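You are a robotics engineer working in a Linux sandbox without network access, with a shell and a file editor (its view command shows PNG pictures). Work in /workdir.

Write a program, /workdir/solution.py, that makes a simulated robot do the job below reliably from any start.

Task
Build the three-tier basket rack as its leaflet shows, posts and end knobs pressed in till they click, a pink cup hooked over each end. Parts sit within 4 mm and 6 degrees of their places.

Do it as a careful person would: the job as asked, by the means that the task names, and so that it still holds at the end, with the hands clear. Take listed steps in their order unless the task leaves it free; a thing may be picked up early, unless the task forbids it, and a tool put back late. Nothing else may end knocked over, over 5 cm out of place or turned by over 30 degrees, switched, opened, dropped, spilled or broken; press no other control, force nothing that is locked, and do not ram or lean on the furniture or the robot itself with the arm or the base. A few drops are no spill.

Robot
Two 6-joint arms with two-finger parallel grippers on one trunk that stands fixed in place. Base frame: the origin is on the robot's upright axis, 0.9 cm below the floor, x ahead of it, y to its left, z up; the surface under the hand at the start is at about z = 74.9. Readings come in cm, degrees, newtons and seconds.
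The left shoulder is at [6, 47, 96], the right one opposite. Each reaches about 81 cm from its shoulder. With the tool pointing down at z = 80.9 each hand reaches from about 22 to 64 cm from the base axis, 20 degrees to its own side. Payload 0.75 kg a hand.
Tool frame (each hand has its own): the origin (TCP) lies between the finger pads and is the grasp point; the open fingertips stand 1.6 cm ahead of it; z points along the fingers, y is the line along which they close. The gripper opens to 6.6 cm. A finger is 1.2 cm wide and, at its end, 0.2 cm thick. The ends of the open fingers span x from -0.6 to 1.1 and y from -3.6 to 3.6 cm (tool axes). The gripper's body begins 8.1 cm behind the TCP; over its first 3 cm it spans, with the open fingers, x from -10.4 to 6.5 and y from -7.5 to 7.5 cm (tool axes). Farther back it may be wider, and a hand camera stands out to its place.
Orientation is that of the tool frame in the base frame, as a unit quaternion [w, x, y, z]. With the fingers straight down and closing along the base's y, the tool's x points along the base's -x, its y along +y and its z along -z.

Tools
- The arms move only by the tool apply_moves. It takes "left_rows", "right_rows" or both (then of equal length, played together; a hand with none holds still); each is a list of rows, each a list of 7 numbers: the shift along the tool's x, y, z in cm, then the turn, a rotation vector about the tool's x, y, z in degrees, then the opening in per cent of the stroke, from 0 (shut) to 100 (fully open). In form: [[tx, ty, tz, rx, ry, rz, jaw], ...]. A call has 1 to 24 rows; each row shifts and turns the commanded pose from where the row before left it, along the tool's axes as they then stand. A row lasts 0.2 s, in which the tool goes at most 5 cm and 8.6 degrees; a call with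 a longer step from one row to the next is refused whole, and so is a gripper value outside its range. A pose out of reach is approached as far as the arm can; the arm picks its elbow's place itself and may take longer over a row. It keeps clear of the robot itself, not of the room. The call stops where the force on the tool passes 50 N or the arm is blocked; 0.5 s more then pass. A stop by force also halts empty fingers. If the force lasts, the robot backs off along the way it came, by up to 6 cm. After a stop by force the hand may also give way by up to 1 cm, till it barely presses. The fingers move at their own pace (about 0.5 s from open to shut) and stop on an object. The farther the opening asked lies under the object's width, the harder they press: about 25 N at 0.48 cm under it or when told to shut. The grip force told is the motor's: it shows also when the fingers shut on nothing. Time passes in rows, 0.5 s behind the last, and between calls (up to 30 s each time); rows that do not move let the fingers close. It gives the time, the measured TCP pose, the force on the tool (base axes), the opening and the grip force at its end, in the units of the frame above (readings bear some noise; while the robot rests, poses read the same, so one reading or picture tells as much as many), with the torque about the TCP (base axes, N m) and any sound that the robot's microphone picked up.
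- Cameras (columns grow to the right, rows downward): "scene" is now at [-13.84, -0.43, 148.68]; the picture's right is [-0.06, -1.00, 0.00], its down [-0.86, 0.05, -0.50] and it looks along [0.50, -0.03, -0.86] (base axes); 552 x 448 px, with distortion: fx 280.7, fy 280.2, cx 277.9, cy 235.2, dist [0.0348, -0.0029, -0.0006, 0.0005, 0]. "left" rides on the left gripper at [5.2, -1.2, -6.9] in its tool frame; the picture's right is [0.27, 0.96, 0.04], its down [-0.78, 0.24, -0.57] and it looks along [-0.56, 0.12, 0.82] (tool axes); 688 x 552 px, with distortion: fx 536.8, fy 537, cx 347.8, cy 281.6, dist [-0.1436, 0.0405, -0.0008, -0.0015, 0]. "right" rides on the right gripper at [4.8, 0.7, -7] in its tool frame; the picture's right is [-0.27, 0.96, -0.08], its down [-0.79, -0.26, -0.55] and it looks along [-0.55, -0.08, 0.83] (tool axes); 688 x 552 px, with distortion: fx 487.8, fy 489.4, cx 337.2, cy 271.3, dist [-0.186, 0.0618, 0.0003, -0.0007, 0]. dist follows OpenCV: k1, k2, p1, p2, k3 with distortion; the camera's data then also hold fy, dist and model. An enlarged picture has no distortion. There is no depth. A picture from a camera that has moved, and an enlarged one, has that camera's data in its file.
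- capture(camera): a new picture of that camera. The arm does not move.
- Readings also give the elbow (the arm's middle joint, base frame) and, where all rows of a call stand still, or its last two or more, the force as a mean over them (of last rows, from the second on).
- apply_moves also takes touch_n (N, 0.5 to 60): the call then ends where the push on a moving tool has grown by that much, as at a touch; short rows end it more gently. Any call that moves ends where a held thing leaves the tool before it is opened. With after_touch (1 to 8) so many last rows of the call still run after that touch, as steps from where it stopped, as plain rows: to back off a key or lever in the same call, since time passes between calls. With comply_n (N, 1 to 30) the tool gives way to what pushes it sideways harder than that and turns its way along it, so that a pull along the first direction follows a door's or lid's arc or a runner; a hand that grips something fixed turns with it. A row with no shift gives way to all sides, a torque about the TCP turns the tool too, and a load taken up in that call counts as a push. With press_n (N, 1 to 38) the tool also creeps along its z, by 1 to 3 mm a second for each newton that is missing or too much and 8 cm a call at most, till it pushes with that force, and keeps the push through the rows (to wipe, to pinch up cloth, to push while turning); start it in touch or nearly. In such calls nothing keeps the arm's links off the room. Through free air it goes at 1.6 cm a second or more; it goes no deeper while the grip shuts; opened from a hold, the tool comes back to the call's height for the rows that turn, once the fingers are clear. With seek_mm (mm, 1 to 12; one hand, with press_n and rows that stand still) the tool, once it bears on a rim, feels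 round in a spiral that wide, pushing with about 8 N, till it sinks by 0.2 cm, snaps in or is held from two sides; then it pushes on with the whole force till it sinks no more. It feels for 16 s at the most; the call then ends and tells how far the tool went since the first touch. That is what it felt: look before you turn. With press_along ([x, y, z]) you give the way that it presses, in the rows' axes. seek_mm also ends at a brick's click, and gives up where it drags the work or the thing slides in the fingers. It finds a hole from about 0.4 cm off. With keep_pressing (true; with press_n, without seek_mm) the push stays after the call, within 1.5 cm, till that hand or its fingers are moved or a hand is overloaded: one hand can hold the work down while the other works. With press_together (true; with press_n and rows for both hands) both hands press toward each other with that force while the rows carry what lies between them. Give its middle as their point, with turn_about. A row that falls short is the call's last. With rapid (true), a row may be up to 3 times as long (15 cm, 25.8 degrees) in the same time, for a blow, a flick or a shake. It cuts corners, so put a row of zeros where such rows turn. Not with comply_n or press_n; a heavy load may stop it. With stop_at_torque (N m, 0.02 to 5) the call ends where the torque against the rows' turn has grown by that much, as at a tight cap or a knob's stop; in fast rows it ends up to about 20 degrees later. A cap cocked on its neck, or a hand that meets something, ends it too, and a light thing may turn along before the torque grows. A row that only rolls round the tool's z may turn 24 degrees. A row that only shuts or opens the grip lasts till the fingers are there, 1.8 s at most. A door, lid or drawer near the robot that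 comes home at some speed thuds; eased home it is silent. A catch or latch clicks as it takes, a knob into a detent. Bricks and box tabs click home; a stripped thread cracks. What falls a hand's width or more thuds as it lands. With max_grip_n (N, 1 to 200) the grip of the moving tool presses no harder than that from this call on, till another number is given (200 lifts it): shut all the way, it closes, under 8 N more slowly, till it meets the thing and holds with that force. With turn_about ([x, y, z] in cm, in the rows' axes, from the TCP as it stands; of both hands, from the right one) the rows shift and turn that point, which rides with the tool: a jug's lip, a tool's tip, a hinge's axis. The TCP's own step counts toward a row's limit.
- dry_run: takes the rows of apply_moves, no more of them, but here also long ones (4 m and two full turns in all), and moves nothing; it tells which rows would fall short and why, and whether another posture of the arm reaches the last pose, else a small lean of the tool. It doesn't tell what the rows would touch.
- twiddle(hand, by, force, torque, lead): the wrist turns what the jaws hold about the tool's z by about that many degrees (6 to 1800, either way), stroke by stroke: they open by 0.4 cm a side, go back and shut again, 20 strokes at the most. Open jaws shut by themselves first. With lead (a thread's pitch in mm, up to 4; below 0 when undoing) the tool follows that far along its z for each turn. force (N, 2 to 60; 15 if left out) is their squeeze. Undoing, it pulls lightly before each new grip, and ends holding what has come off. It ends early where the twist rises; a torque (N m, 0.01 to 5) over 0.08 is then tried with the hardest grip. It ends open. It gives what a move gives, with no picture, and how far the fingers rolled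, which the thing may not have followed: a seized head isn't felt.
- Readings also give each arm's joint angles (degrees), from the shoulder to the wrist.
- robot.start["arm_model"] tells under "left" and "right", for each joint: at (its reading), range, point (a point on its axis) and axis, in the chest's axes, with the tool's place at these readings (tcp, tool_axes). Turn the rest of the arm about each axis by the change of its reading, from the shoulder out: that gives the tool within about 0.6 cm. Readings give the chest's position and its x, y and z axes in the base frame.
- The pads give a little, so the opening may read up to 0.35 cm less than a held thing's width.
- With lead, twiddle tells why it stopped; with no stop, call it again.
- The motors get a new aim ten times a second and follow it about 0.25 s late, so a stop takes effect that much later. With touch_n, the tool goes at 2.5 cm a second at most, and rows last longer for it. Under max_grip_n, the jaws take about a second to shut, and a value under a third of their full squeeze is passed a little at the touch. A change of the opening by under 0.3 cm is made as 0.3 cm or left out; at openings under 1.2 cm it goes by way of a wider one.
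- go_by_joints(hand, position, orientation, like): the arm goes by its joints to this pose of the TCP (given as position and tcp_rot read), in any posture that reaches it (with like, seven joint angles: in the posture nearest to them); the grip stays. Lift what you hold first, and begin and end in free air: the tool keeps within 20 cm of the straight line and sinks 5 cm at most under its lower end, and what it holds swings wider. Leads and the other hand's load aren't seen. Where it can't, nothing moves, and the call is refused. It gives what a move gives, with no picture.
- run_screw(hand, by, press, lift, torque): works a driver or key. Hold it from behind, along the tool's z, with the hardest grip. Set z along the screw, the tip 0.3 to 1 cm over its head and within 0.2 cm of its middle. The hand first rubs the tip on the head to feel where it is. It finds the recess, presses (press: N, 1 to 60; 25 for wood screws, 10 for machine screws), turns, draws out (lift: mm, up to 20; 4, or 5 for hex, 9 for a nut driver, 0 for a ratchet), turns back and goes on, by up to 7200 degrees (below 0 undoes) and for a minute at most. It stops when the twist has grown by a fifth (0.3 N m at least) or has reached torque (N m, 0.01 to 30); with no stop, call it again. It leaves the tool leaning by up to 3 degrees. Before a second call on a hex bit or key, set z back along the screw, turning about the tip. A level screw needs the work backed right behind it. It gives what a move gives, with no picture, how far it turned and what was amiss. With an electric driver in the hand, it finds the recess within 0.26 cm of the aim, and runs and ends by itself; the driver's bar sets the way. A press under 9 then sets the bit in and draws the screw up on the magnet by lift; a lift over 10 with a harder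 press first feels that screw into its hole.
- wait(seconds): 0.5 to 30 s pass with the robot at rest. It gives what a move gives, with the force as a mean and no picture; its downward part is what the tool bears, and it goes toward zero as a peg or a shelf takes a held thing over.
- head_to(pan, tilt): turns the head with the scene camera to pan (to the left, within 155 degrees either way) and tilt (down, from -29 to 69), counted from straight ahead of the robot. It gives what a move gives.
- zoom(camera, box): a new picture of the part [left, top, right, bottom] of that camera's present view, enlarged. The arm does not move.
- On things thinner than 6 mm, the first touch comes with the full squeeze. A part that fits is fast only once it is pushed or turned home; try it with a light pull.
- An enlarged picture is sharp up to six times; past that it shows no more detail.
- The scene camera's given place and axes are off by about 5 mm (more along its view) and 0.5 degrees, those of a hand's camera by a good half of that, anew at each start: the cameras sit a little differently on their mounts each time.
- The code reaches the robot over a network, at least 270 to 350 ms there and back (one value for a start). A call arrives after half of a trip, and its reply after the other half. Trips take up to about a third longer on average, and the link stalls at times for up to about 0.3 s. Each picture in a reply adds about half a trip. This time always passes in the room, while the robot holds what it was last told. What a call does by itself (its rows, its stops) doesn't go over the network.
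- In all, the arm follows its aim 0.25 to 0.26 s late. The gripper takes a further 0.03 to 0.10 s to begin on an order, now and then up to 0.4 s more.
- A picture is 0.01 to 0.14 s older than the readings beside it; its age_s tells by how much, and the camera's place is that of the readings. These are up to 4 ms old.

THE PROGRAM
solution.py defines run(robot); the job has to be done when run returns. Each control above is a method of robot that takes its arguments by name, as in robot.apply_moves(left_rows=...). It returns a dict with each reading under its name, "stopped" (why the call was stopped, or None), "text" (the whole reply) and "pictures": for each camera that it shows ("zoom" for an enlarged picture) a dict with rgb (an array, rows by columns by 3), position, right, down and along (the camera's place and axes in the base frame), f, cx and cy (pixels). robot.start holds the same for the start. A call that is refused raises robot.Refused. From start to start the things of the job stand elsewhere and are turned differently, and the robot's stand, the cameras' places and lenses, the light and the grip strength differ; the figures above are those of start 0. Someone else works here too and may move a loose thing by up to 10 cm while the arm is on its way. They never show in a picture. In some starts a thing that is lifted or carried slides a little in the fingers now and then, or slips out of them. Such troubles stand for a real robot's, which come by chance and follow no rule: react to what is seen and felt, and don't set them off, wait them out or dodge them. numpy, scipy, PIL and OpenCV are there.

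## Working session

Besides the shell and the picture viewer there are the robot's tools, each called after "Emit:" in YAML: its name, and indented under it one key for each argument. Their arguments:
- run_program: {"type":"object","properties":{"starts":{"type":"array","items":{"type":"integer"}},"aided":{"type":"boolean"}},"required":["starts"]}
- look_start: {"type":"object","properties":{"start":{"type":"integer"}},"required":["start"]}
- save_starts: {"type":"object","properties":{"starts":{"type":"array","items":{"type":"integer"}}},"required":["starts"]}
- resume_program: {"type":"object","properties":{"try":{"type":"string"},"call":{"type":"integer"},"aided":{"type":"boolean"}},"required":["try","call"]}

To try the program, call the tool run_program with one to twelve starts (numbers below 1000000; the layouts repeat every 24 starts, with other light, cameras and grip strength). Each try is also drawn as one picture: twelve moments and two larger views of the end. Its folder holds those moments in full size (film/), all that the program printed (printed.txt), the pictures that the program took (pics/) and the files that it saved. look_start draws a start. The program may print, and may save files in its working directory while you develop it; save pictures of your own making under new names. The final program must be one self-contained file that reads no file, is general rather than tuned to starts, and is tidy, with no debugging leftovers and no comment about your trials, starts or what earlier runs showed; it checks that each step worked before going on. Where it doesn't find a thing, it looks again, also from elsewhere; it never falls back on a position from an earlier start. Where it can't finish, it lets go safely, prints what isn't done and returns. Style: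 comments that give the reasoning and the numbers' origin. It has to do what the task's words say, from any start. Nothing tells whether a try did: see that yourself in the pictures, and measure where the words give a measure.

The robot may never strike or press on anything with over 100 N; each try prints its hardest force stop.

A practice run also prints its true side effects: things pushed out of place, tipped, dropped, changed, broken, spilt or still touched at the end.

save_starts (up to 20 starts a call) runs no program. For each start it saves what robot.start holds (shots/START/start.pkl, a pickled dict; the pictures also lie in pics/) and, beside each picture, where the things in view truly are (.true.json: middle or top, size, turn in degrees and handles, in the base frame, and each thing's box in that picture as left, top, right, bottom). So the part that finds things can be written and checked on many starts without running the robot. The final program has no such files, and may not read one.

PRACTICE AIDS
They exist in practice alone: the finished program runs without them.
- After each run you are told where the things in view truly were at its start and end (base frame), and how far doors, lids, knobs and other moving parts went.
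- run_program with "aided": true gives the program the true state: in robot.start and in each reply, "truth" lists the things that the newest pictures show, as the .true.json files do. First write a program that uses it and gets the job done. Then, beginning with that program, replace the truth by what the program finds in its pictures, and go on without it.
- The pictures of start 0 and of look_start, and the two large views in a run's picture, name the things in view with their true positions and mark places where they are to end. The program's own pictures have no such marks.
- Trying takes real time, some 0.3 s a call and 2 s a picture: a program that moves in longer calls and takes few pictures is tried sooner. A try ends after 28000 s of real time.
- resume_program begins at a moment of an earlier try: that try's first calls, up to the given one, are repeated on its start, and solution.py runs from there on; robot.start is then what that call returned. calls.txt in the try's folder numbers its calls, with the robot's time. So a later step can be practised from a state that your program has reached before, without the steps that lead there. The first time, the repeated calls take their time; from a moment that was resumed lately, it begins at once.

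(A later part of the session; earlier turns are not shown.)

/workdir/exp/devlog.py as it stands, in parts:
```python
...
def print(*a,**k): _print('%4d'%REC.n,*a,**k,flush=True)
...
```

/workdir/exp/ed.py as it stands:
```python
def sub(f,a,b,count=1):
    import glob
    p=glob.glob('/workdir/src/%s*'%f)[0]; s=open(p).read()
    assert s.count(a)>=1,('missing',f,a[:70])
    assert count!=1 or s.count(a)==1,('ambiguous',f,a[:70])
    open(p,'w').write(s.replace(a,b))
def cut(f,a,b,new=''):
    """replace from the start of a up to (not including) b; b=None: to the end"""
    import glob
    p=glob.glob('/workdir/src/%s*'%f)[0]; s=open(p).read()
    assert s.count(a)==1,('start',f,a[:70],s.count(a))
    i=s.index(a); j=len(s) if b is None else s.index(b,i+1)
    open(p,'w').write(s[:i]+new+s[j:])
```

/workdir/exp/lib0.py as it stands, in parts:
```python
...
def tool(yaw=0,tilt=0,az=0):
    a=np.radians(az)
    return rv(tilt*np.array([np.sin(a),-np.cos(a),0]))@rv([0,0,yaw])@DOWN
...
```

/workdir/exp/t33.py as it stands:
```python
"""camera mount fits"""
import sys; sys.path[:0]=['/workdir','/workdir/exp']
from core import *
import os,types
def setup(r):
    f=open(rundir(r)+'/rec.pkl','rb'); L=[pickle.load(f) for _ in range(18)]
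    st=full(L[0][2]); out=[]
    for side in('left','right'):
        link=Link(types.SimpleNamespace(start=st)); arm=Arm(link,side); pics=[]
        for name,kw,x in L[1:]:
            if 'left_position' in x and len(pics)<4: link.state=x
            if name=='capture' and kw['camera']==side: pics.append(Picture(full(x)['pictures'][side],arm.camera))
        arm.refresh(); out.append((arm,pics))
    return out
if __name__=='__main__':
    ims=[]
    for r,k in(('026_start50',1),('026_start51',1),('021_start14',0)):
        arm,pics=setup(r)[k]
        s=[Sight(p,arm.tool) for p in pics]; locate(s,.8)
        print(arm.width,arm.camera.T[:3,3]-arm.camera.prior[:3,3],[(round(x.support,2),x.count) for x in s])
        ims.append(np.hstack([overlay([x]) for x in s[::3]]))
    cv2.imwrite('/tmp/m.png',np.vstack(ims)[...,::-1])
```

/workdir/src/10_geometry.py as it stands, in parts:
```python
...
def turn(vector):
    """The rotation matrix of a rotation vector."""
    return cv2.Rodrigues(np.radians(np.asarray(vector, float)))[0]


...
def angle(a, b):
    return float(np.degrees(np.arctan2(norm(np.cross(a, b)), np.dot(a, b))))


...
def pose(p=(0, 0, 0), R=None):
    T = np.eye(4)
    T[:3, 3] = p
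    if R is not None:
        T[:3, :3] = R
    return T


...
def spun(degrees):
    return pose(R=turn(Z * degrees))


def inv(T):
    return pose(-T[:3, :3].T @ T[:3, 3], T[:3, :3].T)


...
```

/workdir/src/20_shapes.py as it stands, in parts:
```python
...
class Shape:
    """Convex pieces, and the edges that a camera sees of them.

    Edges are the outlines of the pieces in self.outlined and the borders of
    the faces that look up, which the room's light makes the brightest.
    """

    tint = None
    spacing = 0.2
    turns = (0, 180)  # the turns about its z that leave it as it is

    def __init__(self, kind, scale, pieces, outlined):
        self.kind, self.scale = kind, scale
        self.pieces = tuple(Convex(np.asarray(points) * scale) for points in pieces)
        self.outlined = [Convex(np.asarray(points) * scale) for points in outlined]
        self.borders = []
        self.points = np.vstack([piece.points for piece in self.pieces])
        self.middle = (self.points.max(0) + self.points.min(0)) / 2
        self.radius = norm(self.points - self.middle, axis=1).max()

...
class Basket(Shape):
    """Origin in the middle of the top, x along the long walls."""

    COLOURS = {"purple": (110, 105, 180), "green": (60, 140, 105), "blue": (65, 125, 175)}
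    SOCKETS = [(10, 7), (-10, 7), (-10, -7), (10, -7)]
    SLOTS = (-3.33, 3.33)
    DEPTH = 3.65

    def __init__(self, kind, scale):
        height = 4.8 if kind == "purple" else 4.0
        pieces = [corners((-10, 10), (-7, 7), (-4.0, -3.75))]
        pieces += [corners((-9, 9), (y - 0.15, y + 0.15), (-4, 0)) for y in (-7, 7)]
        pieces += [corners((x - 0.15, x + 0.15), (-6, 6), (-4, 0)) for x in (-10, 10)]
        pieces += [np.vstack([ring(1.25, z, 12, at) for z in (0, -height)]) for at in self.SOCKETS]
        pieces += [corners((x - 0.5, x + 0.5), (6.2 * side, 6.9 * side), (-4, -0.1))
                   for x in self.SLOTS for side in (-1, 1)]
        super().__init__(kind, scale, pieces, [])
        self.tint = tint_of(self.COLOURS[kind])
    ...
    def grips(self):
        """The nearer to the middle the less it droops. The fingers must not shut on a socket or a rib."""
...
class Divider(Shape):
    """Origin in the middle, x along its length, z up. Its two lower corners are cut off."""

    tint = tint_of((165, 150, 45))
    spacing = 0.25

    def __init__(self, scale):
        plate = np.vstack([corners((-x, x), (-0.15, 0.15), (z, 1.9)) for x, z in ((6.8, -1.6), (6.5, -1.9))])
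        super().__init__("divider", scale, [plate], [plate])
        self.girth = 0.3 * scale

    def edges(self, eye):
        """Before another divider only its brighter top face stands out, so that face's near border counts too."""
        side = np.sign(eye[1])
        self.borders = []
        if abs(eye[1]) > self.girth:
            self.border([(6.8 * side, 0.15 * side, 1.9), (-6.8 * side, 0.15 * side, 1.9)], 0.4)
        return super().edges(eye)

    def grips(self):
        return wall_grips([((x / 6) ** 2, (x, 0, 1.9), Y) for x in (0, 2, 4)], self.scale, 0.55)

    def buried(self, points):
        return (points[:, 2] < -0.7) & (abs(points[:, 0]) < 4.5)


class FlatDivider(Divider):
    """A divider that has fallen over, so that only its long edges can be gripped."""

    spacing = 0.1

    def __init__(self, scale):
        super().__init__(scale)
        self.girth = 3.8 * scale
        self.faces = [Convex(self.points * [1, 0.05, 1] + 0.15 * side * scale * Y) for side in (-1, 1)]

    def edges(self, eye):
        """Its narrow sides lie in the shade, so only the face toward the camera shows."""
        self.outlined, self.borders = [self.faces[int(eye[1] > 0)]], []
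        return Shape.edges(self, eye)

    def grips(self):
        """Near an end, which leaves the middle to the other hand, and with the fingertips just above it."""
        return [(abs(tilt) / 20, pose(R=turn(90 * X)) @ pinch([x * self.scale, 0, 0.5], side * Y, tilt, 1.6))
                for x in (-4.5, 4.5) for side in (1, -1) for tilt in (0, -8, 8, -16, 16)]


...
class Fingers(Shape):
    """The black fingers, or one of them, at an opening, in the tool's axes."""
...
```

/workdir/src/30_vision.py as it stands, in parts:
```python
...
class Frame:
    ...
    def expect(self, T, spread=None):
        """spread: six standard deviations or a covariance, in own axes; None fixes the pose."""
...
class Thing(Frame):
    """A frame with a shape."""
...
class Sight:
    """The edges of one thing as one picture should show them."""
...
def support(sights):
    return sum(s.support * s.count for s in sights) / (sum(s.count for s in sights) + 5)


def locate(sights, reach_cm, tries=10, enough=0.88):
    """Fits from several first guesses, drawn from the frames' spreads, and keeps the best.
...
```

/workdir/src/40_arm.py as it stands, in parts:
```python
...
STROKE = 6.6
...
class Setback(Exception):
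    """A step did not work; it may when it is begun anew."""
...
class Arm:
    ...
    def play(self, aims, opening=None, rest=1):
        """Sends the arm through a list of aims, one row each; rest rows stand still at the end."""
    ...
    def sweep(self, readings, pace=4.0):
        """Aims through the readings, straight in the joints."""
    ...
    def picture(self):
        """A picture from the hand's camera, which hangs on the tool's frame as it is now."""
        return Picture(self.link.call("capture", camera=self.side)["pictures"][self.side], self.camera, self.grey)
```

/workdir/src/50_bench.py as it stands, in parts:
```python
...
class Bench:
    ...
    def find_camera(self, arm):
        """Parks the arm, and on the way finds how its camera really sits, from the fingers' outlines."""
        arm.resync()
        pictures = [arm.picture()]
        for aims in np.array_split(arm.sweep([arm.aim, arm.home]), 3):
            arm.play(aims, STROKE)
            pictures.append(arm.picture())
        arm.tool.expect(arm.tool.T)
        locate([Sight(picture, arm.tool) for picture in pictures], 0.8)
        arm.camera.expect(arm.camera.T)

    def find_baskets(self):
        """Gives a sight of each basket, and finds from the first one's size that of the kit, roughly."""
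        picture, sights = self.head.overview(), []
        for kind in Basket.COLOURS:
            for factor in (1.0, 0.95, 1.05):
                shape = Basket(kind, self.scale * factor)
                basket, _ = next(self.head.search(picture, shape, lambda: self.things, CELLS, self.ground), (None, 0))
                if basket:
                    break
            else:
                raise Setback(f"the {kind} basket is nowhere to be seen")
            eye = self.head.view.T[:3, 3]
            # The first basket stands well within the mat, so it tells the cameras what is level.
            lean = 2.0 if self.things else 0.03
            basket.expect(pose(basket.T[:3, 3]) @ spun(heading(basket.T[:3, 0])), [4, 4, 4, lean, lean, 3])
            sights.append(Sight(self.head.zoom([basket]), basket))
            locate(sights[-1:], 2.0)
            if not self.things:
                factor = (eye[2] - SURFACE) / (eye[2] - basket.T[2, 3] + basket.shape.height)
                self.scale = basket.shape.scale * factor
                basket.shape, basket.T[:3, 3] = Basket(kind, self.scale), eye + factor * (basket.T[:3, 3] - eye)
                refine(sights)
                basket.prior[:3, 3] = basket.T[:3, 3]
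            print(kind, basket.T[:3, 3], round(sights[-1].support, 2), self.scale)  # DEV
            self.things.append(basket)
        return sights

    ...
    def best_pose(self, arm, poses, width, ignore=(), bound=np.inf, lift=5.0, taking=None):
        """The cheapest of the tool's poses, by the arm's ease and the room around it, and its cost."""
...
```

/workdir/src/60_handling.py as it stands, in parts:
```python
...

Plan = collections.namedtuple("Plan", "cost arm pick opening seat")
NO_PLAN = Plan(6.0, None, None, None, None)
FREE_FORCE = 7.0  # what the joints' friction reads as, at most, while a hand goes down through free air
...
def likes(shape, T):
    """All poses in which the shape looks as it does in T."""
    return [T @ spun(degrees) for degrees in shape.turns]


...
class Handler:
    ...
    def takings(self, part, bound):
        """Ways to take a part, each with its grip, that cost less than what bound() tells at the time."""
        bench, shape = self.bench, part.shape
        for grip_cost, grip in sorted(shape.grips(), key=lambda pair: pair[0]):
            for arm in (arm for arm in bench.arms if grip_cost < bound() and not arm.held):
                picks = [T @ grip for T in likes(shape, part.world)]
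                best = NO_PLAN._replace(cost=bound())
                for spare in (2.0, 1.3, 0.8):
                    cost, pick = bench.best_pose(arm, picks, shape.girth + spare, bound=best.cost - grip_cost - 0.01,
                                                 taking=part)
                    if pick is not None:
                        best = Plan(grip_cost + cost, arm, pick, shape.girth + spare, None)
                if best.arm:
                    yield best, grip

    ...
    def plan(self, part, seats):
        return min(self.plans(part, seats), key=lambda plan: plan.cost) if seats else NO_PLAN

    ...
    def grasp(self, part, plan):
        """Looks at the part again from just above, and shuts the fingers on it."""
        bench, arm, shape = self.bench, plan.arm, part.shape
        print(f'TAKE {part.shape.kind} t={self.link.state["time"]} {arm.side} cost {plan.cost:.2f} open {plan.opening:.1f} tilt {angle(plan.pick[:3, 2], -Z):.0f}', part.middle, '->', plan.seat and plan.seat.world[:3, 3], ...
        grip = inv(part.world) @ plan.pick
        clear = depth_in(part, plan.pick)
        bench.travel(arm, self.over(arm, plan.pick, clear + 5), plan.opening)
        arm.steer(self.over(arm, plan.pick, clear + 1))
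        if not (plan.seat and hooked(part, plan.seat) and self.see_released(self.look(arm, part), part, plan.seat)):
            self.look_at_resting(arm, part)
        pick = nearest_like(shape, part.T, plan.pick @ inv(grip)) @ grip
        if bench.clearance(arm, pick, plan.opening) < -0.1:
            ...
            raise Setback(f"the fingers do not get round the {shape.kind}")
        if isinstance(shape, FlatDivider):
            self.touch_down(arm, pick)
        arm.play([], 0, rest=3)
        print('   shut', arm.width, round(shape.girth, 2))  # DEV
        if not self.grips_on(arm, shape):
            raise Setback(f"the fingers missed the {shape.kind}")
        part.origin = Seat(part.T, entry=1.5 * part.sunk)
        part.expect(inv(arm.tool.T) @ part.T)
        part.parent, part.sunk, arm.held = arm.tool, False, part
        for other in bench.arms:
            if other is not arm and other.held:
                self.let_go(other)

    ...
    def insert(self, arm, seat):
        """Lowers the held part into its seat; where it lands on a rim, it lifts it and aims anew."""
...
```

```bash
cd /workdir
cat > /tmp/p.py <<'E'
import sys; sys.path.insert(0,'/workdir/exp')
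from ed import *
cut('50','''        pictures = [arm.picture()]
        for aims in np.array_split''','    def find_baskets','''        for roll in (0, 50, -50):
            pictures = [arm.picture()]
            for aims in np.array_split(arm.sweep([arm.aim, arm.home @ spun(roll)]), 3):
                arm.play(aims, STROKE)
                pictures.append(arm.picture())
            # The camera's error also changes how far apart the fingers seem, so each is sought by itself.
            left, right = ([Sight(picture, Thing(Fingers(arm.width, [side]), arm.tool.T)) for picture in pictures]
                           for side in (-1, 1))
            arm.camera.T = arm.camera.prior
            locate(left + right, 1.0, tries=20)
            print('mount', arm.side, round(support(left), 2), round(support(right), 2))  # DEV
            if min(support(left), support(right)) > 0.65:
                return arm.camera.expect(arm.camera.T)
        raise Setback(f"the {arm.side} hand's camera does not make out the fingers")

''')
sub('20','''    turns = (0, 180)  # the turns about its z that leave it as it is
''','''    turns = (0, 180)  # the turns about its z that leave it as it is
    slants = (0,)  # by how much the pads may meet it askew; it swings square as they shut
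''')
sub('20','''    DEPTH = 3.65

''','''    DEPTH = 3.65
    slants = (0, -12, 12, -24, 24)

''')
sub('20','''    spacing = 0.25

    def __init__(self, scale):
        plate''','''    spacing = 0.25
    slants = (0, -8, 8, -16, 16)

    def __init__(self, scale):
        plate''')
sub('20','''    spacing = 0.1

    def __init__(self, scale):
        super().__init__(scale)''','''    spacing = 0.1
    slants = (0,)

    def __init__(self, scale):
        super().__init__(scale)''')
sub('60','''"cost arm pick opening seat")
NO_PLAN = Plan(6.0, None, None, None, None)''','''"cost arm pick slant opening seat", defaults=[None] * 5)
NO_PLAN = Plan(6.0)''')
cut('60','        for grip_cost, grip in sorted(shape.grips()','                if best.arm:','''        # A slant lets the arm reach a few centimetres farther; it is the last resort.
        ways = [(cost + 1.2 * bool(degrees) + abs(degrees) / 30, grip, degrees)
                for cost, grip in shape.grips() for degrees in shape.slants]
        for grip_cost, grip, degrees in sorted(ways, key=lambda way: way[0]):
            for arm in (arm for arm in bench.arms if grip_cost < bound() and not arm.held):
                slant = pose(0.4 * Z, turn(degrees * X)) @ pose(-0.4 * Z)
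                picks = [T @ grip @ slant for T in likes(shape, part.world)]
                best = Plan(bound())
                for spare in (2.0, 1.3, 0.8):
                    cost, pick = bench.best_pose(arm, picks, shape.girth + spare, bound=best.cost - grip_cost - 0.01,
                                                 taking=part)
                    if pick is not None:
                        best = Plan(grip_cost + cost, arm, pick, slant, shape.girth + spare)
''')
sub('60','part.expect(inv(arm.tool.T) @ part.T)','part.expect(plan.slant @ inv(arm.tool.T) @ part.T)')
sub('60',"tilt {angle(plan.pick[:3, 2], -Z):.0f}'","tilt {angle(plan.pick[:3, 2], -Z):.0f} slant {angle(plan.slant[:3, 2], Z):.0f}'")
E
python3 /tmp/p.py; grep -n "Plan(" src/*.py exp/e*.py; exp/lg 026_start58 205 225 | cut -c1-160;  exp/lg 026_start47 700 900 "down|rack|press|\?|rival" | cut -c1-150 | head -70
```

```text
src/60_handling.py:6:NO_PLAN = Plan(6.0)
src/60_handling.py:58:                best = Plan(bound())
src/60_handling.py:63:                        best = Plan(grip_cost + cost, arm, pick, slant, shape.girth + spare)
 206 seated False [-0.05 0.07 0.19 1.42 -0.77 -2.77] [(1.0, 90), (0.28, 71)]
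 206 TAKE purple t=550.8 left cost 0.58 open 2.3 tilt 24 [53.64 -0.14 77.76] -> [27.71 1. 79.22] [-42. 54. 58. 22. 53. -58.]
 211 seen [-0.39 0.37 -0.26] [0.47 -0.17 0.94] [(0.19, 77), (0.07, 366)]
 211 lost purple [53.64 -0.14 77.76]
 211 Setback: the purple is not where it was thought to be
 220 ? purple 0.95 [61.14 1.99 77.75] 0
 220 TAKE purple t=596.8 right cost 1.07 open 2.3 tilt 42 [61.14 1.99 77.75] -> [53.64 -0.14 80.22] [43. 55. 62. -45. 37. 69.]
 224 seen [-0.29 -0.05 0.22] [-0.11 0.07 -0.12] [(0.67, 125), (0.9, 310)]
 701 seated True [0. 0.05 0.09 -0.03 0.1 0.] [(1.0, 73)]
 704 PRESS left [-64. 8. 89. 0. 82. -4.] [-0.07 -0.04 0.45]
 711 TAKE knob t=1395.9 left cost 1.30 open 4.4 tilt 26 [33.76 33.37 74.96] -> [36.29 10.85 97.11] [-32. 35. 107. 8. 64. 7.]
 715 seen [0.69 0.51 0.16] [-1.2 3.74 -6.82] [(0.09, 106), (0.19, 75)]
 715 lost knob [33.76 33.37 74.96]
 715 Setback: the knob is not where it was thought to be
 730 studied [31.46 38.85 75.05] 95 -126 0.98 0 [1.0, 1.0, 1.0]
 730 TAKE knob t=1454.5 left cost 1.31 open 3.7 tilt 31 [31.46 38.85 75.05] -> [36.29 10.94 97.1] [-43. 23. 138. 51. 40. 38.]
 734 seen [0.05 -0.01 -0.08] [-5.42 0.86 -2.66] [(0.71, 98), (0.53, 19)]
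 739 at pick [-0.09 0.09 0.02] [0.09 0.08 0.19] [-1.6 0.4 6.3]
 740 shut 2.17 2.36
 741 lifted [-0.04 0.03 1.89] [0.48 0.06 0.11] [7.7 -3.5 -10.6]
 745 held [-0.13 0.08 0.03 5.71 0.47 -0.52] [(0.95, 74), (0.85, 74)]
 748 held [-0.04 -0.08 -0.06 -0.97 -1.86 -0.54] [(0.75, 81), (0.8, 75)]
 749 aligned 1 [0.07 1.86] 0.68 [-11. 5.6 0.5]
 758 seated True [0.03 0.03 0.11 0.04 -0.03 -0.] [(1.0, 72)]
 762 PRESS left [-49. 22. 69. 0. 89. -94.] [0.1 0. 0.13]
 769 TAKE knob t=1540.4 right cost 0.26 open 4.4 tilt 16 [46.05 -6.34 76.72] -> [35.52 -7.95 97.14] [40. 53. 61. 17. 62. -77.]
 774 seen [0.15 0.02 0.01] [0.23 -0.1 5.52] [(1.0, 74)]
 779 at pick [0.01 -0.01 0.03] [-0.17 0.01 0.06] [-16.5 -13.7 3.9]
 780 shut 2.15 2.36
 781 lifted [0.09 0.01 2.13] [0.06 0.08 0.08] [5.5 7.1 -7.7]
 782 tight route -0.92 [2.61, 4]
 785 held [0.01 0. -0.03 -0.2 0.18 -0.03] [(0.92, 64), (1.0, 45)]
 788 held [-0. 0.01 -0.01 -0.12 -0. -0.11] [(0.93, 64), (1.0, 37)]
 790 aligned 2 [0.09 1.55] 2.02 [10.9 15.2 4.1]
 799 seated True [0.05 0.05 0.16 0.07 -0.1 -0.] [(1.0, 74), (1.0, 71)]
 802 PRESS right [53. 20. 73. 1. 77. -8.] [0.06 -0. 0.27]
 808 TAKE knob t=1607.6 right cost 0.34 open 4.4 tilt 24 [46.64 -1.67 76.73] -> [22.31 -7.4 97.11] [42. 54. 60. 23. 52. -62.]
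 812 seen [-0.04 0.03 0.] [0.14 0.03 -3.8] [(1.0, 78)]
 817 at pick [-0.02 0.02 -0.08] [-0.18 0.14 -0.22] [-13.9 -13.4 5.1]
 818 shut 3.28 2.36
 818 Setback: the fingers missed the knob
 828 TAKE knob t=1633.1 right cost 0.43 open 4.4 tilt 24 [46.6 -1.63 76.73] -> [22.21 -7.44 97.1] [42. 52. 64. 23. 49. 121.]
 832 seen [-0.03 0.23 -0.06] [-0.26 0.31 3.99] [(1.0, 84)]
 837 at pick [-0.1 -0. -0.04] [0.15 -0.19 -0.04] [7.6 6. 2.3]
 838 shut 3.3 2.36
 838 Setback: the fingers missed the knob
 848 TAKE knob t=1664.2 left cost 0.77 open 4.4 tilt 40 [46.56 -1.4 76.67] -> [22.21 -7.44 97.1] [-41. 53. 68. -47. 39. 78.]
 853 seen [-0.12 0.06 0.04] [-0.14 -0.13 -1.51] [(0.93, 73)]
 858 at pick [-0.24 0.03 -0.18] [0.15 0.54 -0.24] [-15.6 13.8 6.]
 859 shut 3.28 2.36
 859 Setback: the fingers missed the knob
 870 TAKE knob t=1701.6 left cost 0.84 open 4.4 tilt 40 [46.45 -1.34 76.71] -> [22.21 -7.44 97.1] [-41. 53. 69. -49. 40. -98.]
 875 seen [-0.23 -0.1 0.01] [-0.05 -0.01 3.02] [(1.0, 84)]
 880 at pick [-0.06 -0.06 0.09] [-0.29 0.25 -0.14] [1.6 0.5 4.]
 881 shut 2.13 2.36
 882 lifted [-0.16 0.09 2.] [-0.06 0.06 0.65] [10.8 -9.2 -8.6]
 883 tight route -0.74 [2.13, 4]
 888 held [-0.03 0.01 -0.02 -0.48 -0.09 -0.11] [(1.0, 59)]
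 897 held [-0. 0.01 -0.01 -0.02 -0.05 -0.09] [(1.0, 59)]
 900 held [0. -0. 0.01 -0.13 0.06 0.06] [(1.0, 59)]
```

```bash
cd /workdir && ls && wc -l src/*.py && cat mk && ls runs 2>/dev/null | head -100
```

```text
bak
exp
mk
mont.py
pics
runs
shots
show.py
solution.py
src
start0
   182 src/10_geometry.py
   287 src/20_shapes.py
   373 src/30_vision.py
   265 src/40_arm.py
   247 src/45_finding.py
   531 src/50_bench.py
   448 src/60_handling.py
   358 src/70_building.py
  2691 total
#!/bin/bash
cat /workdir/src/*.py "$@" /workdir/exp/devlog.py > /workdir/solution.py && python3 -c "import solution"
016_start0
016_start1
016_start10
016_start12
016_start13
016_start19
016_start3
016_start4
016_start5
016_start7
016_start8
016_start9
019_start9
020_start14
020_start15
020_start16
020_start17
020_start21
020_start22
020_start23
020_start26
020_start28
020_start31
020_start35
020_start44
021_start14
021_start17
021_start24
021_start25
021_start27
021_start28
021_start31
021_start33
021_start34
021_start38
021_start40
021_start45
022_start28
024_start33
025_start25
025_start29
025_start30
025_start32
025_start33
025_start36
025_start37
025_start39
025_start42
025_start43
026_start41
026_start46
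026_start47
026_start49
026_start50
026_start51
026_start52
026_start55
026_start56
026_start58
026_start59
026_start64
```

```bash
cd /workdir && cat src/10_geometry.py src/20_shapes.py
```

```text
import collections
import contextlib
import copy
import functools
import itertools

import cv2
import numpy as np
from scipy import ndimage
from scipy.optimize import linear_sum_assignment
from scipy.spatial import ConvexHull
from scipy.spatial.transform import Rotation

# ----------------------------------------------------------------------------
# Geometry. Lengths are in cm, angles in degrees, poses are 4 x 4 matrices.
# ----------------------------------------------------------------------------

X, Y, Z = np.eye(3)
norm = np.linalg.norm


def unit(v):
    v = np.asarray(v, float)
    return v / np.maximum(norm(v, axis=-1, keepdims=True), 1e-12)


def turn(vector):
    """The rotation matrix of a rotation vector."""
    return cv2.Rodrigues(np.radians(np.asarray(vector, float)))[0]


def turn_of(R):
    return Rotation.from_matrix(R[:3, :3]).as_rotvec(degrees=True)


def angle(a, b):
    return float(np.degrees(np.arctan2(norm(np.cross(a, b)), np.dot(a, b))))


def swing(a, b):
    """The shortest rotation that takes direction a to direction b."""
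    return turn(unit(np.cross(a, b)) * angle(a, b))


def heading(v):
    return float(np.degrees(np.arctan2(v[1], v[0])))


def toward(degrees):
    return np.array([np.cos(np.radians(degrees)), np.sin(np.radians(degrees)), 0.0])


def wrap(degrees, period=360.0):
    return (degrees + period / 2) % period - period / 2


def pose(p=(0, 0, 0), R=None):
    T = np.eye(4)
    T[:3, 3] = p
    if R is not None:
        T[:3, :3] = R
    return T


def raised(T, height):
    return pose(height * Z) @ T


def spun(degrees):
    return pose(R=turn(Z * degrees))


def inv(T):
    return pose(-T[:3, :3].T @ T[:3, 3], T[:3, :3].T)


def put(T, points):
    return np.asarray(points, float) @ T[:3, :3].T + T[:3, 3]


def nudge(v):
    """The pose of a shift v[:3] and a rotation vector v[3:]."""
    return pose(v[:3], turn(v[3:6]))


def gap(A, B):
    """The six numbers v with B = A @ nudge(v)."""
    D = inv(A) @ B
    return np.r_[D[:3, 3], turn_of(D)]


def between(A, B, pace):
    """Poses on the straight way from A up to B, at most pace cm and 7 degrees apart."""
    step = gap(A, B)
    count = int(max(norm(step[:3]) / pace, norm(step[3:]) / 7)) + 1
    return [A @ nudge(step * (i + 1) / count) for i in range(count)]


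def squared(M):
    """The rotation nearest to a matrix whose entries were rounded."""
    u, _, v = np.linalg.svd(M)
    return u @ v


def ring(radius, z, count=24, centre=(0, 0)):
    a = np.arange(count) * 2 * np.pi / count
    return np.c_[centre[0] + radius * np.cos(a), centre[1] + radius * np.sin(a), np.full(count, float(z))]


def corners(xs, ys, zs):
    return np.array(list(itertools.product(xs, ys, zs)), float)


def skin(points, spacing):
    """Points all over the hull of the given ones, about spacing apart."""
    out = [points]
    for a, b, c in points[ConvexHull(points).simplices]:
        n = int(1.5 * max(norm(b - a), norm(c - a), norm(c - b)) / spacing) + 1
        u, v = np.array([(i, j) for i in range(n + 1) for j in range(n + 1 - i)]).T[..., None] / n
        out.append(a + u * (b - a) + v * (c - a))
    out = np.vstack(out)
    return out[np.unique(np.round(out / spacing), axis=0, return_index=True)[1]]


class Convex:
    """A convex piece of a thing, for outlines, lines of sight and clearances."""

    def __init__(self, points, planes=None):
        self.points = np.asarray(points, float)
        if planes is None:
            planes = np.unique(ConvexHull(self.points).equations.round(5), axis=0)
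        self.planes = planes
        self.centre = (self.points.max(0) + self.points.min(0)) / 2
        self.radius = norm(self.points - self.centre, axis=1).max()

    def at(self, T):
        normals = self.planes[:, :3] @ T[:3, :3].T
        return Convex(put(T, self.points), np.c_[normals, self.planes[:, 3] - normals @ T[:3, 3]])

    def distance(self, points):
        """Below 0 inside; outside it never exceeds the true distance."""
        return (points @ self.planes[:, :3].T + self.planes[:, 3]).max(axis=-1)

    def hides(self, eye, points, margin):
        """Which lines of sight cross the piece when it is grown by margin."""
        a = self.planes[:, :3] @ eye + self.planes[:, 3] - margin
        b = (points - eye) @ self.planes[:, :3].T
        t = -a / np.where(abs(b) < 1e-9, 1e-9, b)
        enter = np.where(b <= -1e-9, t, 0.0).max(axis=1)
        leave = np.where(b > -1e-9, t, 1.0).min(axis=1)
        return np.maximum(enter, 0.0) < np.minimum(leave, 1.0)


class Patch:
    """A low obstacle of any outline, given as a mask on a grid of points."""

    def __init__(self, grid, mask):
        self.origin, self.step = grid[0, 0], grid[1, 0, 0] - grid[0, 0, 0]
        self.map = (ndimage.distance_transform_edt(~mask) - ndimage.distance_transform_edt(mask)) * self.step
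        self.centre, self.radius = self.origin, np.inf

    def distance(self, points):
        cells = ((points - self.origin)[:, :2] / self.step).T
        beside = ndimage.map_coordinates(self.map, cells, order=1, mode="nearest")
        return np.maximum(beside, points[:, 2] - self.origin[2])


@functools.lru_cache(maxsize=100)
def placed(pieces, numbers):
    return [piece.at(np.reshape(numbers, (4, 4))) for piece in pieces]


def hidden(pieces, eye, points, margin):
    out = np.zeros(len(points), bool)
    rays = unit(points - eye)
    for piece in pieces:
        near = ~out & (norm(np.cross(rays, piece.centre - eye), axis=1) < piece.radius + 2 * abs(margin))
        if near.any():
            out[near] = piece.hides(eye, points[near], margin)
    return out


# ----------------------------------------------------------------------------
# Shapes. The measures are those of the kit at its nominal size, taken from
# close-up pictures; the kit at hand is a few per cent larger or smaller.
# ----------------------------------------------------------------------------


def tint_of(colour):
    """Weights of red, green and blue that rise with a colour's strength and, less, with its light."""
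    return (unit(np.array(colour, float) - np.mean(colour)) + 0.1).astype(np.float32)


def strokes(path, spacing):
    """Evenly spaced points along a polyline, with its direction there."""
    path = np.asarray(path, float)
    legs = np.diff(path, axis=0)
    ends = np.r_[0, np.cumsum(norm(legs, axis=1))]
    count = max(1, int(round(ends[-1] / spacing)))
    at = (np.arange(count) + 0.5) * ends[-1] / count
    leg = np.searchsorted(ends, at) - 1
    along = unit(legs[leg])
    return path[leg] + along * (at - ends[leg])[:, None], along


class Shape:
    """Convex pieces, and the edges that a camera sees of them.

    Edges are the outlines of the pieces in self.outlined and the borders of
    the faces that look up, which the room's light makes the brightest.
    """

    tint = None
    spacing = 0.2
    turns = (0, 180)  # the turns about its z that leave it as it is
    slants = (0,)  # by how much the pads may meet it askew; it swings square as they shut

    def __init__(self, kind, scale, pieces, outlined):
        self.kind, self.scale = kind, scale
        self.pieces = tuple(Convex(np.asarray(points) * scale) for points in pieces)
        self.outlined = [Convex(np.asarray(points) * scale) for points in outlined]
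        self.borders = []
        self.points = np.vstack([piece.points for piece in self.pieces])
        self.middle = (self.points.max(0) + self.points.min(0)) / 2
        self.radius = norm(self.points - self.middle, axis=1).max()

    def cloud(self):
        return np.vstack([skin(piece.points, max(0.5, self.radius / 12)) for piece in self.pieces])

    def columns(self):
        """The pieces with all the space below them."""
        return tuple(Convex(np.vstack([piece.points, piece.points - 25 * Z])) for piece in self.pieces)

    def border(self, path, spacing, closed=False, blunt=False):
        """Adds the border of a face that looks up; the face lies to the path's left.

        A blunt border shows only where the camera looks over it and cannot see the wall below it.
        """
        path = np.asarray(path, float) * self.scale
        points, along = strokes(np.vstack([path, path[:1]]) if closed else path, spacing)
        self.borders.append((points, along, np.cross(along, Z), blunt))

    def edges(self, eye):
        out = []
        for points, along, outward, blunt in self.borders:
            keep = ((eye - points)[:, 2] > 0.5) & ~(blunt & (((eye - points) * outward).sum(1) > 0))
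            out.append((points[keep], along[keep], outward[keep]))
        for piece in self.outlined:
            local = (piece.points - eye) @ swing(Z, unit(piece.centre - eye) + [1e-6, 0, 0])
            flat = (1000 * local[:, :2] / np.maximum(local[:, 2:], 0.2)).astype(np.float32)
            order = cv2.convexHull(flat, returnPoints=False).ravel()
            points, along = strokes(piece.points[np.r_[order, order[0]]], self.spacing)
            outward = unit(np.cross(along, points - eye))
            outward[((points - piece.centre) * outward).sum(1) < 0] *= -1
            # Where pieces overlap in the picture there is little contrast.
            others = [other for other in self.outlined if other is not piece]
            keep = ~hidden(others, eye, eye + 3 * (points - eye), 0.02)
            out.append((points[keep], along[keep], outward[keep]))
        return tuple(np.vstack(column) for column in zip(*out))


def pinch(point, across, tilt, ahead=0.0):
    """The tool's pose that closes along across on a point that lies so far ahead of the TCP.

    Untilted, it points down. The middle of the pads lies 3 mm to the TCP's +x.
    """
    R = turn(across * tilt) @ np.c_[np.cross(across, -Z), across, -Z]
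    return pose(np.asarray(point) - R @ [0.3, 0, ahead], R)


def wall_grips(spots, scale, depth):
    """Grips, each with a cost, on a thin wall at spots (cost, point on its top edge, its normal)."""
    return [(cost + (tilt / 60) ** 2, pinch(np.multiply(point, scale) - depth * Z, side * normal, tilt, 0.5))
            for cost, point, normal in spots for side in (1, -1) for tilt in range(-48, 49, 8)]


def lathe(profile):
    return np.vstack([ring(radius, z) for radius, z in profile])


class Basket(Shape):
    """Origin in the middle of the top, x along the long walls."""

    COLOURS = {"purple": (110, 105, 180), "green": (60, 140, 105), "blue": (65, 125, 175)}
    SOCKETS = [(10, 7), (-10, 7), (-10, -7), (10, -7)]
    SLOTS = (-3.33, 3.33)
    DEPTH = 3.65
    slants = (0, -12, 12, -24, 24)

    def __init__(self, kind, scale):
        height = 4.8 if kind == "purple" else 4.0
        pieces = [corners((-10, 10), (-7, 7), (-4.0, -3.75))]
        pieces += [corners((-9, 9), (y - 0.15, y + 0.15), (-4, 0)) for y in (-7, 7)]
        pieces += [corners((x - 0.15, x + 0.15), (-6, 6), (-4, 0)) for x in (-10, 10)]
        pieces += [np.vstack([ring(1.25, z, 12, at) for z in (0, -height)]) for at in self.SOCKETS]
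        pieces += [corners((x - 0.5, x + 0.5), (6.2 * side, 6.9 * side), (-4, -0.1))
                   for x in self.SLOTS for side in (-1, 1)]
        super().__init__(kind, scale, pieces, [])
        self.tint = tint_of(self.COLOURS[kind])
        self.height, self.girth = height * scale, 0.3 * scale
        self.sockets = np.c_[self.SOCKETS, np.zeros(4)] * scale
        for at in self.SOCKETS:
            self.border(ring(1.25, 0, 48, at), 0.25, closed=True)
            self.border(ring(0.75, -0.05, 48, at)[::-1], 0.3, closed=True)
        for side in (-1, 1):
            for face in (-1, 1):
                ends = side * face * np.array([1, -1])
                self.border([(8.6 * e, side * (7 + 0.15 * face), 0) for e in ends], 0.45)
                self.border([(side * (10 + 0.15 * face), -5.6 * e, 0) for e in ends], 0.45)

    def grips(self):
        """The nearer to the middle the less it droops. The fingers must not shut on a socket or a rib."""
        spots = [((x / 8) ** 2, (x, 7, 0), Y) for x in (-6.4, -6, 0, 6, 6.4)]
        spots += [(0.2 + (y / 8) ** 2, (10, y, 0), X) for y in (-3.4, -1.7, 0, 1.7, 3.4)]
        fingers = Fingers(self.girth).cloud
        for (cost, point, normal), side, tilt in itertools.product(spots, (1, -1), range(-48, 49, 6)):
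            # However they lean, they reach 2.5 cm past the wall's top edge.
            grip = pinch(np.multiply(point, self.scale), side * normal, tilt, -0.9)
            room = min(piece.distance(put(grip, fingers[fingers[:, 2] > -4])).min() for piece in self.pieces[5:])
            if room > 0.15:
                yield cost + max(0, 0.6 - room), grip


class Divider(Shape):
    """Origin in the middle, x along its length, z up. Its two lower corners are cut off."""

    tint = tint_of((165, 150, 45))
    spacing = 0.25
    slants = (0, -8, 8, -16, 16)

    def __init__(self, scale):
        plate = np.vstack([corners((-x, x), (-0.15, 0.15), (z, 1.9)) for x, z in ((6.8, -1.6), (6.5, -1.9))])
        super().__init__("divider", scale, [plate], [plate])
        self.girth = 0.3 * scale

    def edges(self, eye):
        """Before another divider only its brighter top face stands out, so that face's near border counts too."""
        side = np.sign(eye[1])
        self.borders = []
        if abs(eye[1]) > self.girth:
            self.border([(6.8 * side, 0.15 * side, 1.9), (-6.8 * side, 0.15 * side, 1.9)], 0.4)
        return super().edges(eye)

    def grips(self):
        return wall_grips([((x / 6) ** 2, (x, 0, 1.9), Y) for x in (0, 2, 4)], self.scale, 0.55)

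    def buried(self, points):
        return (points[:, 2] < -0.7) & (abs(points[:, 0]) < 4.5)


class FlatDivider(Divider):
    """A divider that has fallen over, so that only its long edges can be gripped."""

    spacing = 0.1
    slants = (0,)

    def __init__(self, scale):
        super().__init__(scale)
        self.girth = 3.8 * scale
        self.faces = [Convex(self.points * [1, 0.05, 1] + 0.15 * side * scale * Y) for side in (-1, 1)]

    def edges(self, eye):
        """Its narrow sides lie in the shade, so only the face toward the camera shows."""
        self.outlined, self.borders = [self.faces[int(eye[1] > 0)]], []
        return Shape.edges(self, eye)

    def grips(self):
        """Near an end, which leaves the middle to the other hand, and with the fingertips just above it."""
        return [(abs(tilt) / 20, pose(R=turn(90 * X)) @ pinch([x * self.scale, 0, 0.5], side * Y, tilt, 1.6))
                for x in (-4.5, 4.5) for side in (1, -1) for tilt in (0, -8, 8, -16, 16)]


class Pegged(Shape):
    """A post or a knob. Origin where it bears on the socket, the peg below it."""

    PEG = [(0.55, -1.4), (0.7, -1.2), (0.7, 0.1)]
    LENGTHS = {"long post": 7.0, "short post": 4.8}
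    turns = range(0, 360, 15)

    def __init__(self, kind, scale):
        if kind == "knob":
            length = 2.0
            profiles = [[(1.25, 0), (1.25, 1.05), (1.16, 1.5), (0.8, 1.83), (0.1, 2.0)]]
        else:
            length = self.LENGTHS[kind]
            profiles = [[(1.2, 0), (1.2, 0.3), (1.0, 0.5)], [(1.01, 0.1), (1.01, length)],
                        [(0.7, length - 0.1), (0.7, length + 1.0), (0.43, length + 1.4)]]
        pieces = [lathe(profile) for profile in [self.PEG] + profiles]
        super().__init__(kind, scale, pieces, pieces)
        self.spacing = 0.12 if kind == "knob" else 0.18
        self.length = length * scale
        self.girth = (2.5 if kind == "knob" else 2.0) * scale

    def buried(self, points):
        return points[:, 2] < -0.01

    def grips(self):
        """From above on a standing one; one that lies leaves room only for the fingers' very ends."""
        if self.kind == "knob":
            spots = [(0.0, 0.95, 0.9), (0.1, 0.85, 1.15), (0.15, 1.15, 1.05)]
        else:
            spots = [(0.0, self.length - 1.4, 0.5), (0.2, self.length - 1.6, 1.1), (0.3, self.length - 2.8, 1.1)]
        return [(cost + min((tilt / 70) ** 2, abs(tilt) / 100), pinch([0, 0, z], Y, tilt, ahead))
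                for cost, z, ahead in spots for tilt in range(-128, 129, 8)]


def rounded(a, b, radius, z):
    """A rectangle with round corners, from its +x side round against the clock."""
    return np.array([np.array([sx * (a - radius), sy * (b - radius), z]) + radius * toward(90 * k + step)
                     for k, (sx, sy) in enumerate([(1, 1), (-1, 1), (-1, -1), (1, -1)])
                     for step in (0, 30, 60, 90)])


class Cup(Shape):
    """Origin in the middle of the rim, the hook toward +x."""

    tint = tint_of((165, 90, 120))
    spacing = 0.3
    turns = (0,)

    def __init__(self, scale):
        pieces = [corners((x - 0.1, x + 0.1), (-4.0, 4.0), (-5.1, 0)) for x in (-2.3, 2.3)]
        pieces += [corners((-2.2, 2.2), (y - 0.1, y + 0.1), (-5.1, 0)) for y in (-4.1, 4.1)]
        pieces += [corners((-2.1, 2.1), (-3.9, 3.9), (-5.2, -5.0)), corners((2.2, 3.2), (-2.5, 2.5), (0.07, 0.27)),
                   corners((3.0, 3.2), (-2.5, 2.5), (-1.25, 0.27))]
        body = np.vstack([rounded(2.4, 4.2, 0.58, z) for z in (0, -4.9)] + [rounded(2.15, 3.95, 0.4, -5.2)])
        super().__init__("cup", scale, pieces, [body, np.vstack(pieces[-2:])])
        self.girth = 0.19 * scale
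        for inset, way in ((0.0, 1), (0.19, -1)):
            a = 2.4 - inset
            rim = np.vstack([(a, 2.5, 0), rounded(a, 4.2 - inset, 0.58 - inset, 0), (a, -2.5, 0)])
            self.border(rim[::way], 0.25, blunt=True)
        self.border([(3.18, -2.5, 0.27), (3.18, 2.5, 0.27), (2.2, 2.5, 0.27), (2.2, -2.5, 0.27)], 0.2, closed=True)

    def grips(self):
        return wall_grips([(0.0, (-2.3, 0, 0), X)] + [(0.1, (-2.3, y, 0), X) for y in (-2, 2)]
                          + [(0.15, (x, y, 0), Y) for x in (-0.6, 0) for y in (-4.1, 4.1)], self.scale, 1.0)


class Fingers(Shape):
    """The black fingers, or one of them, at an opening, in the tool's axes."""

    tint = np.float32([-0.45, -0.45, -0.45])
    spacing = 0.14

    def __init__(self, width, sides=(-1, 1)):
        blade = np.vstack([corners((0.02, 1.0), (-0.09, 0.07), [1.6]), corners((-2.09, 2.21), (0.49, 2.67), [-4.4])])
        root = np.vstack([corners((-1.8, 2.0), (0.4, 2.3), [-3.4]), corners((-2.6, 3.1), (0.5, 3.0), (-4.9, -6.2)),
                          corners((-2.0, 2.0), (0.5, 2.7), [-8.1])])
        pieces = [(points + Y * width / 2) * [1, side, 1] for points in (blade, root) for side in sides]
        super().__init__("fingers", 1.0, pieces, pieces[:len(sides)])

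    def edges(self, eye):
        edges = super().edges(eye)
        return tuple(column[edges[0][:, 2] > -2.8] for column in edges)


class Verge(Shape):
    """A straight edge along y, where the bright table (on its -x side) ends."""

    tint = np.float32([0.45, 0.45, 0.45])

    def __init__(self, length):
        super().__init__("verge", 1.0, [corners((-1, 1), (-length / 2, length / 2), (-0.1, 0))], [])
        self.border([(0, -length / 2, 0), (0, length / 2, 0)], length / 150)
```

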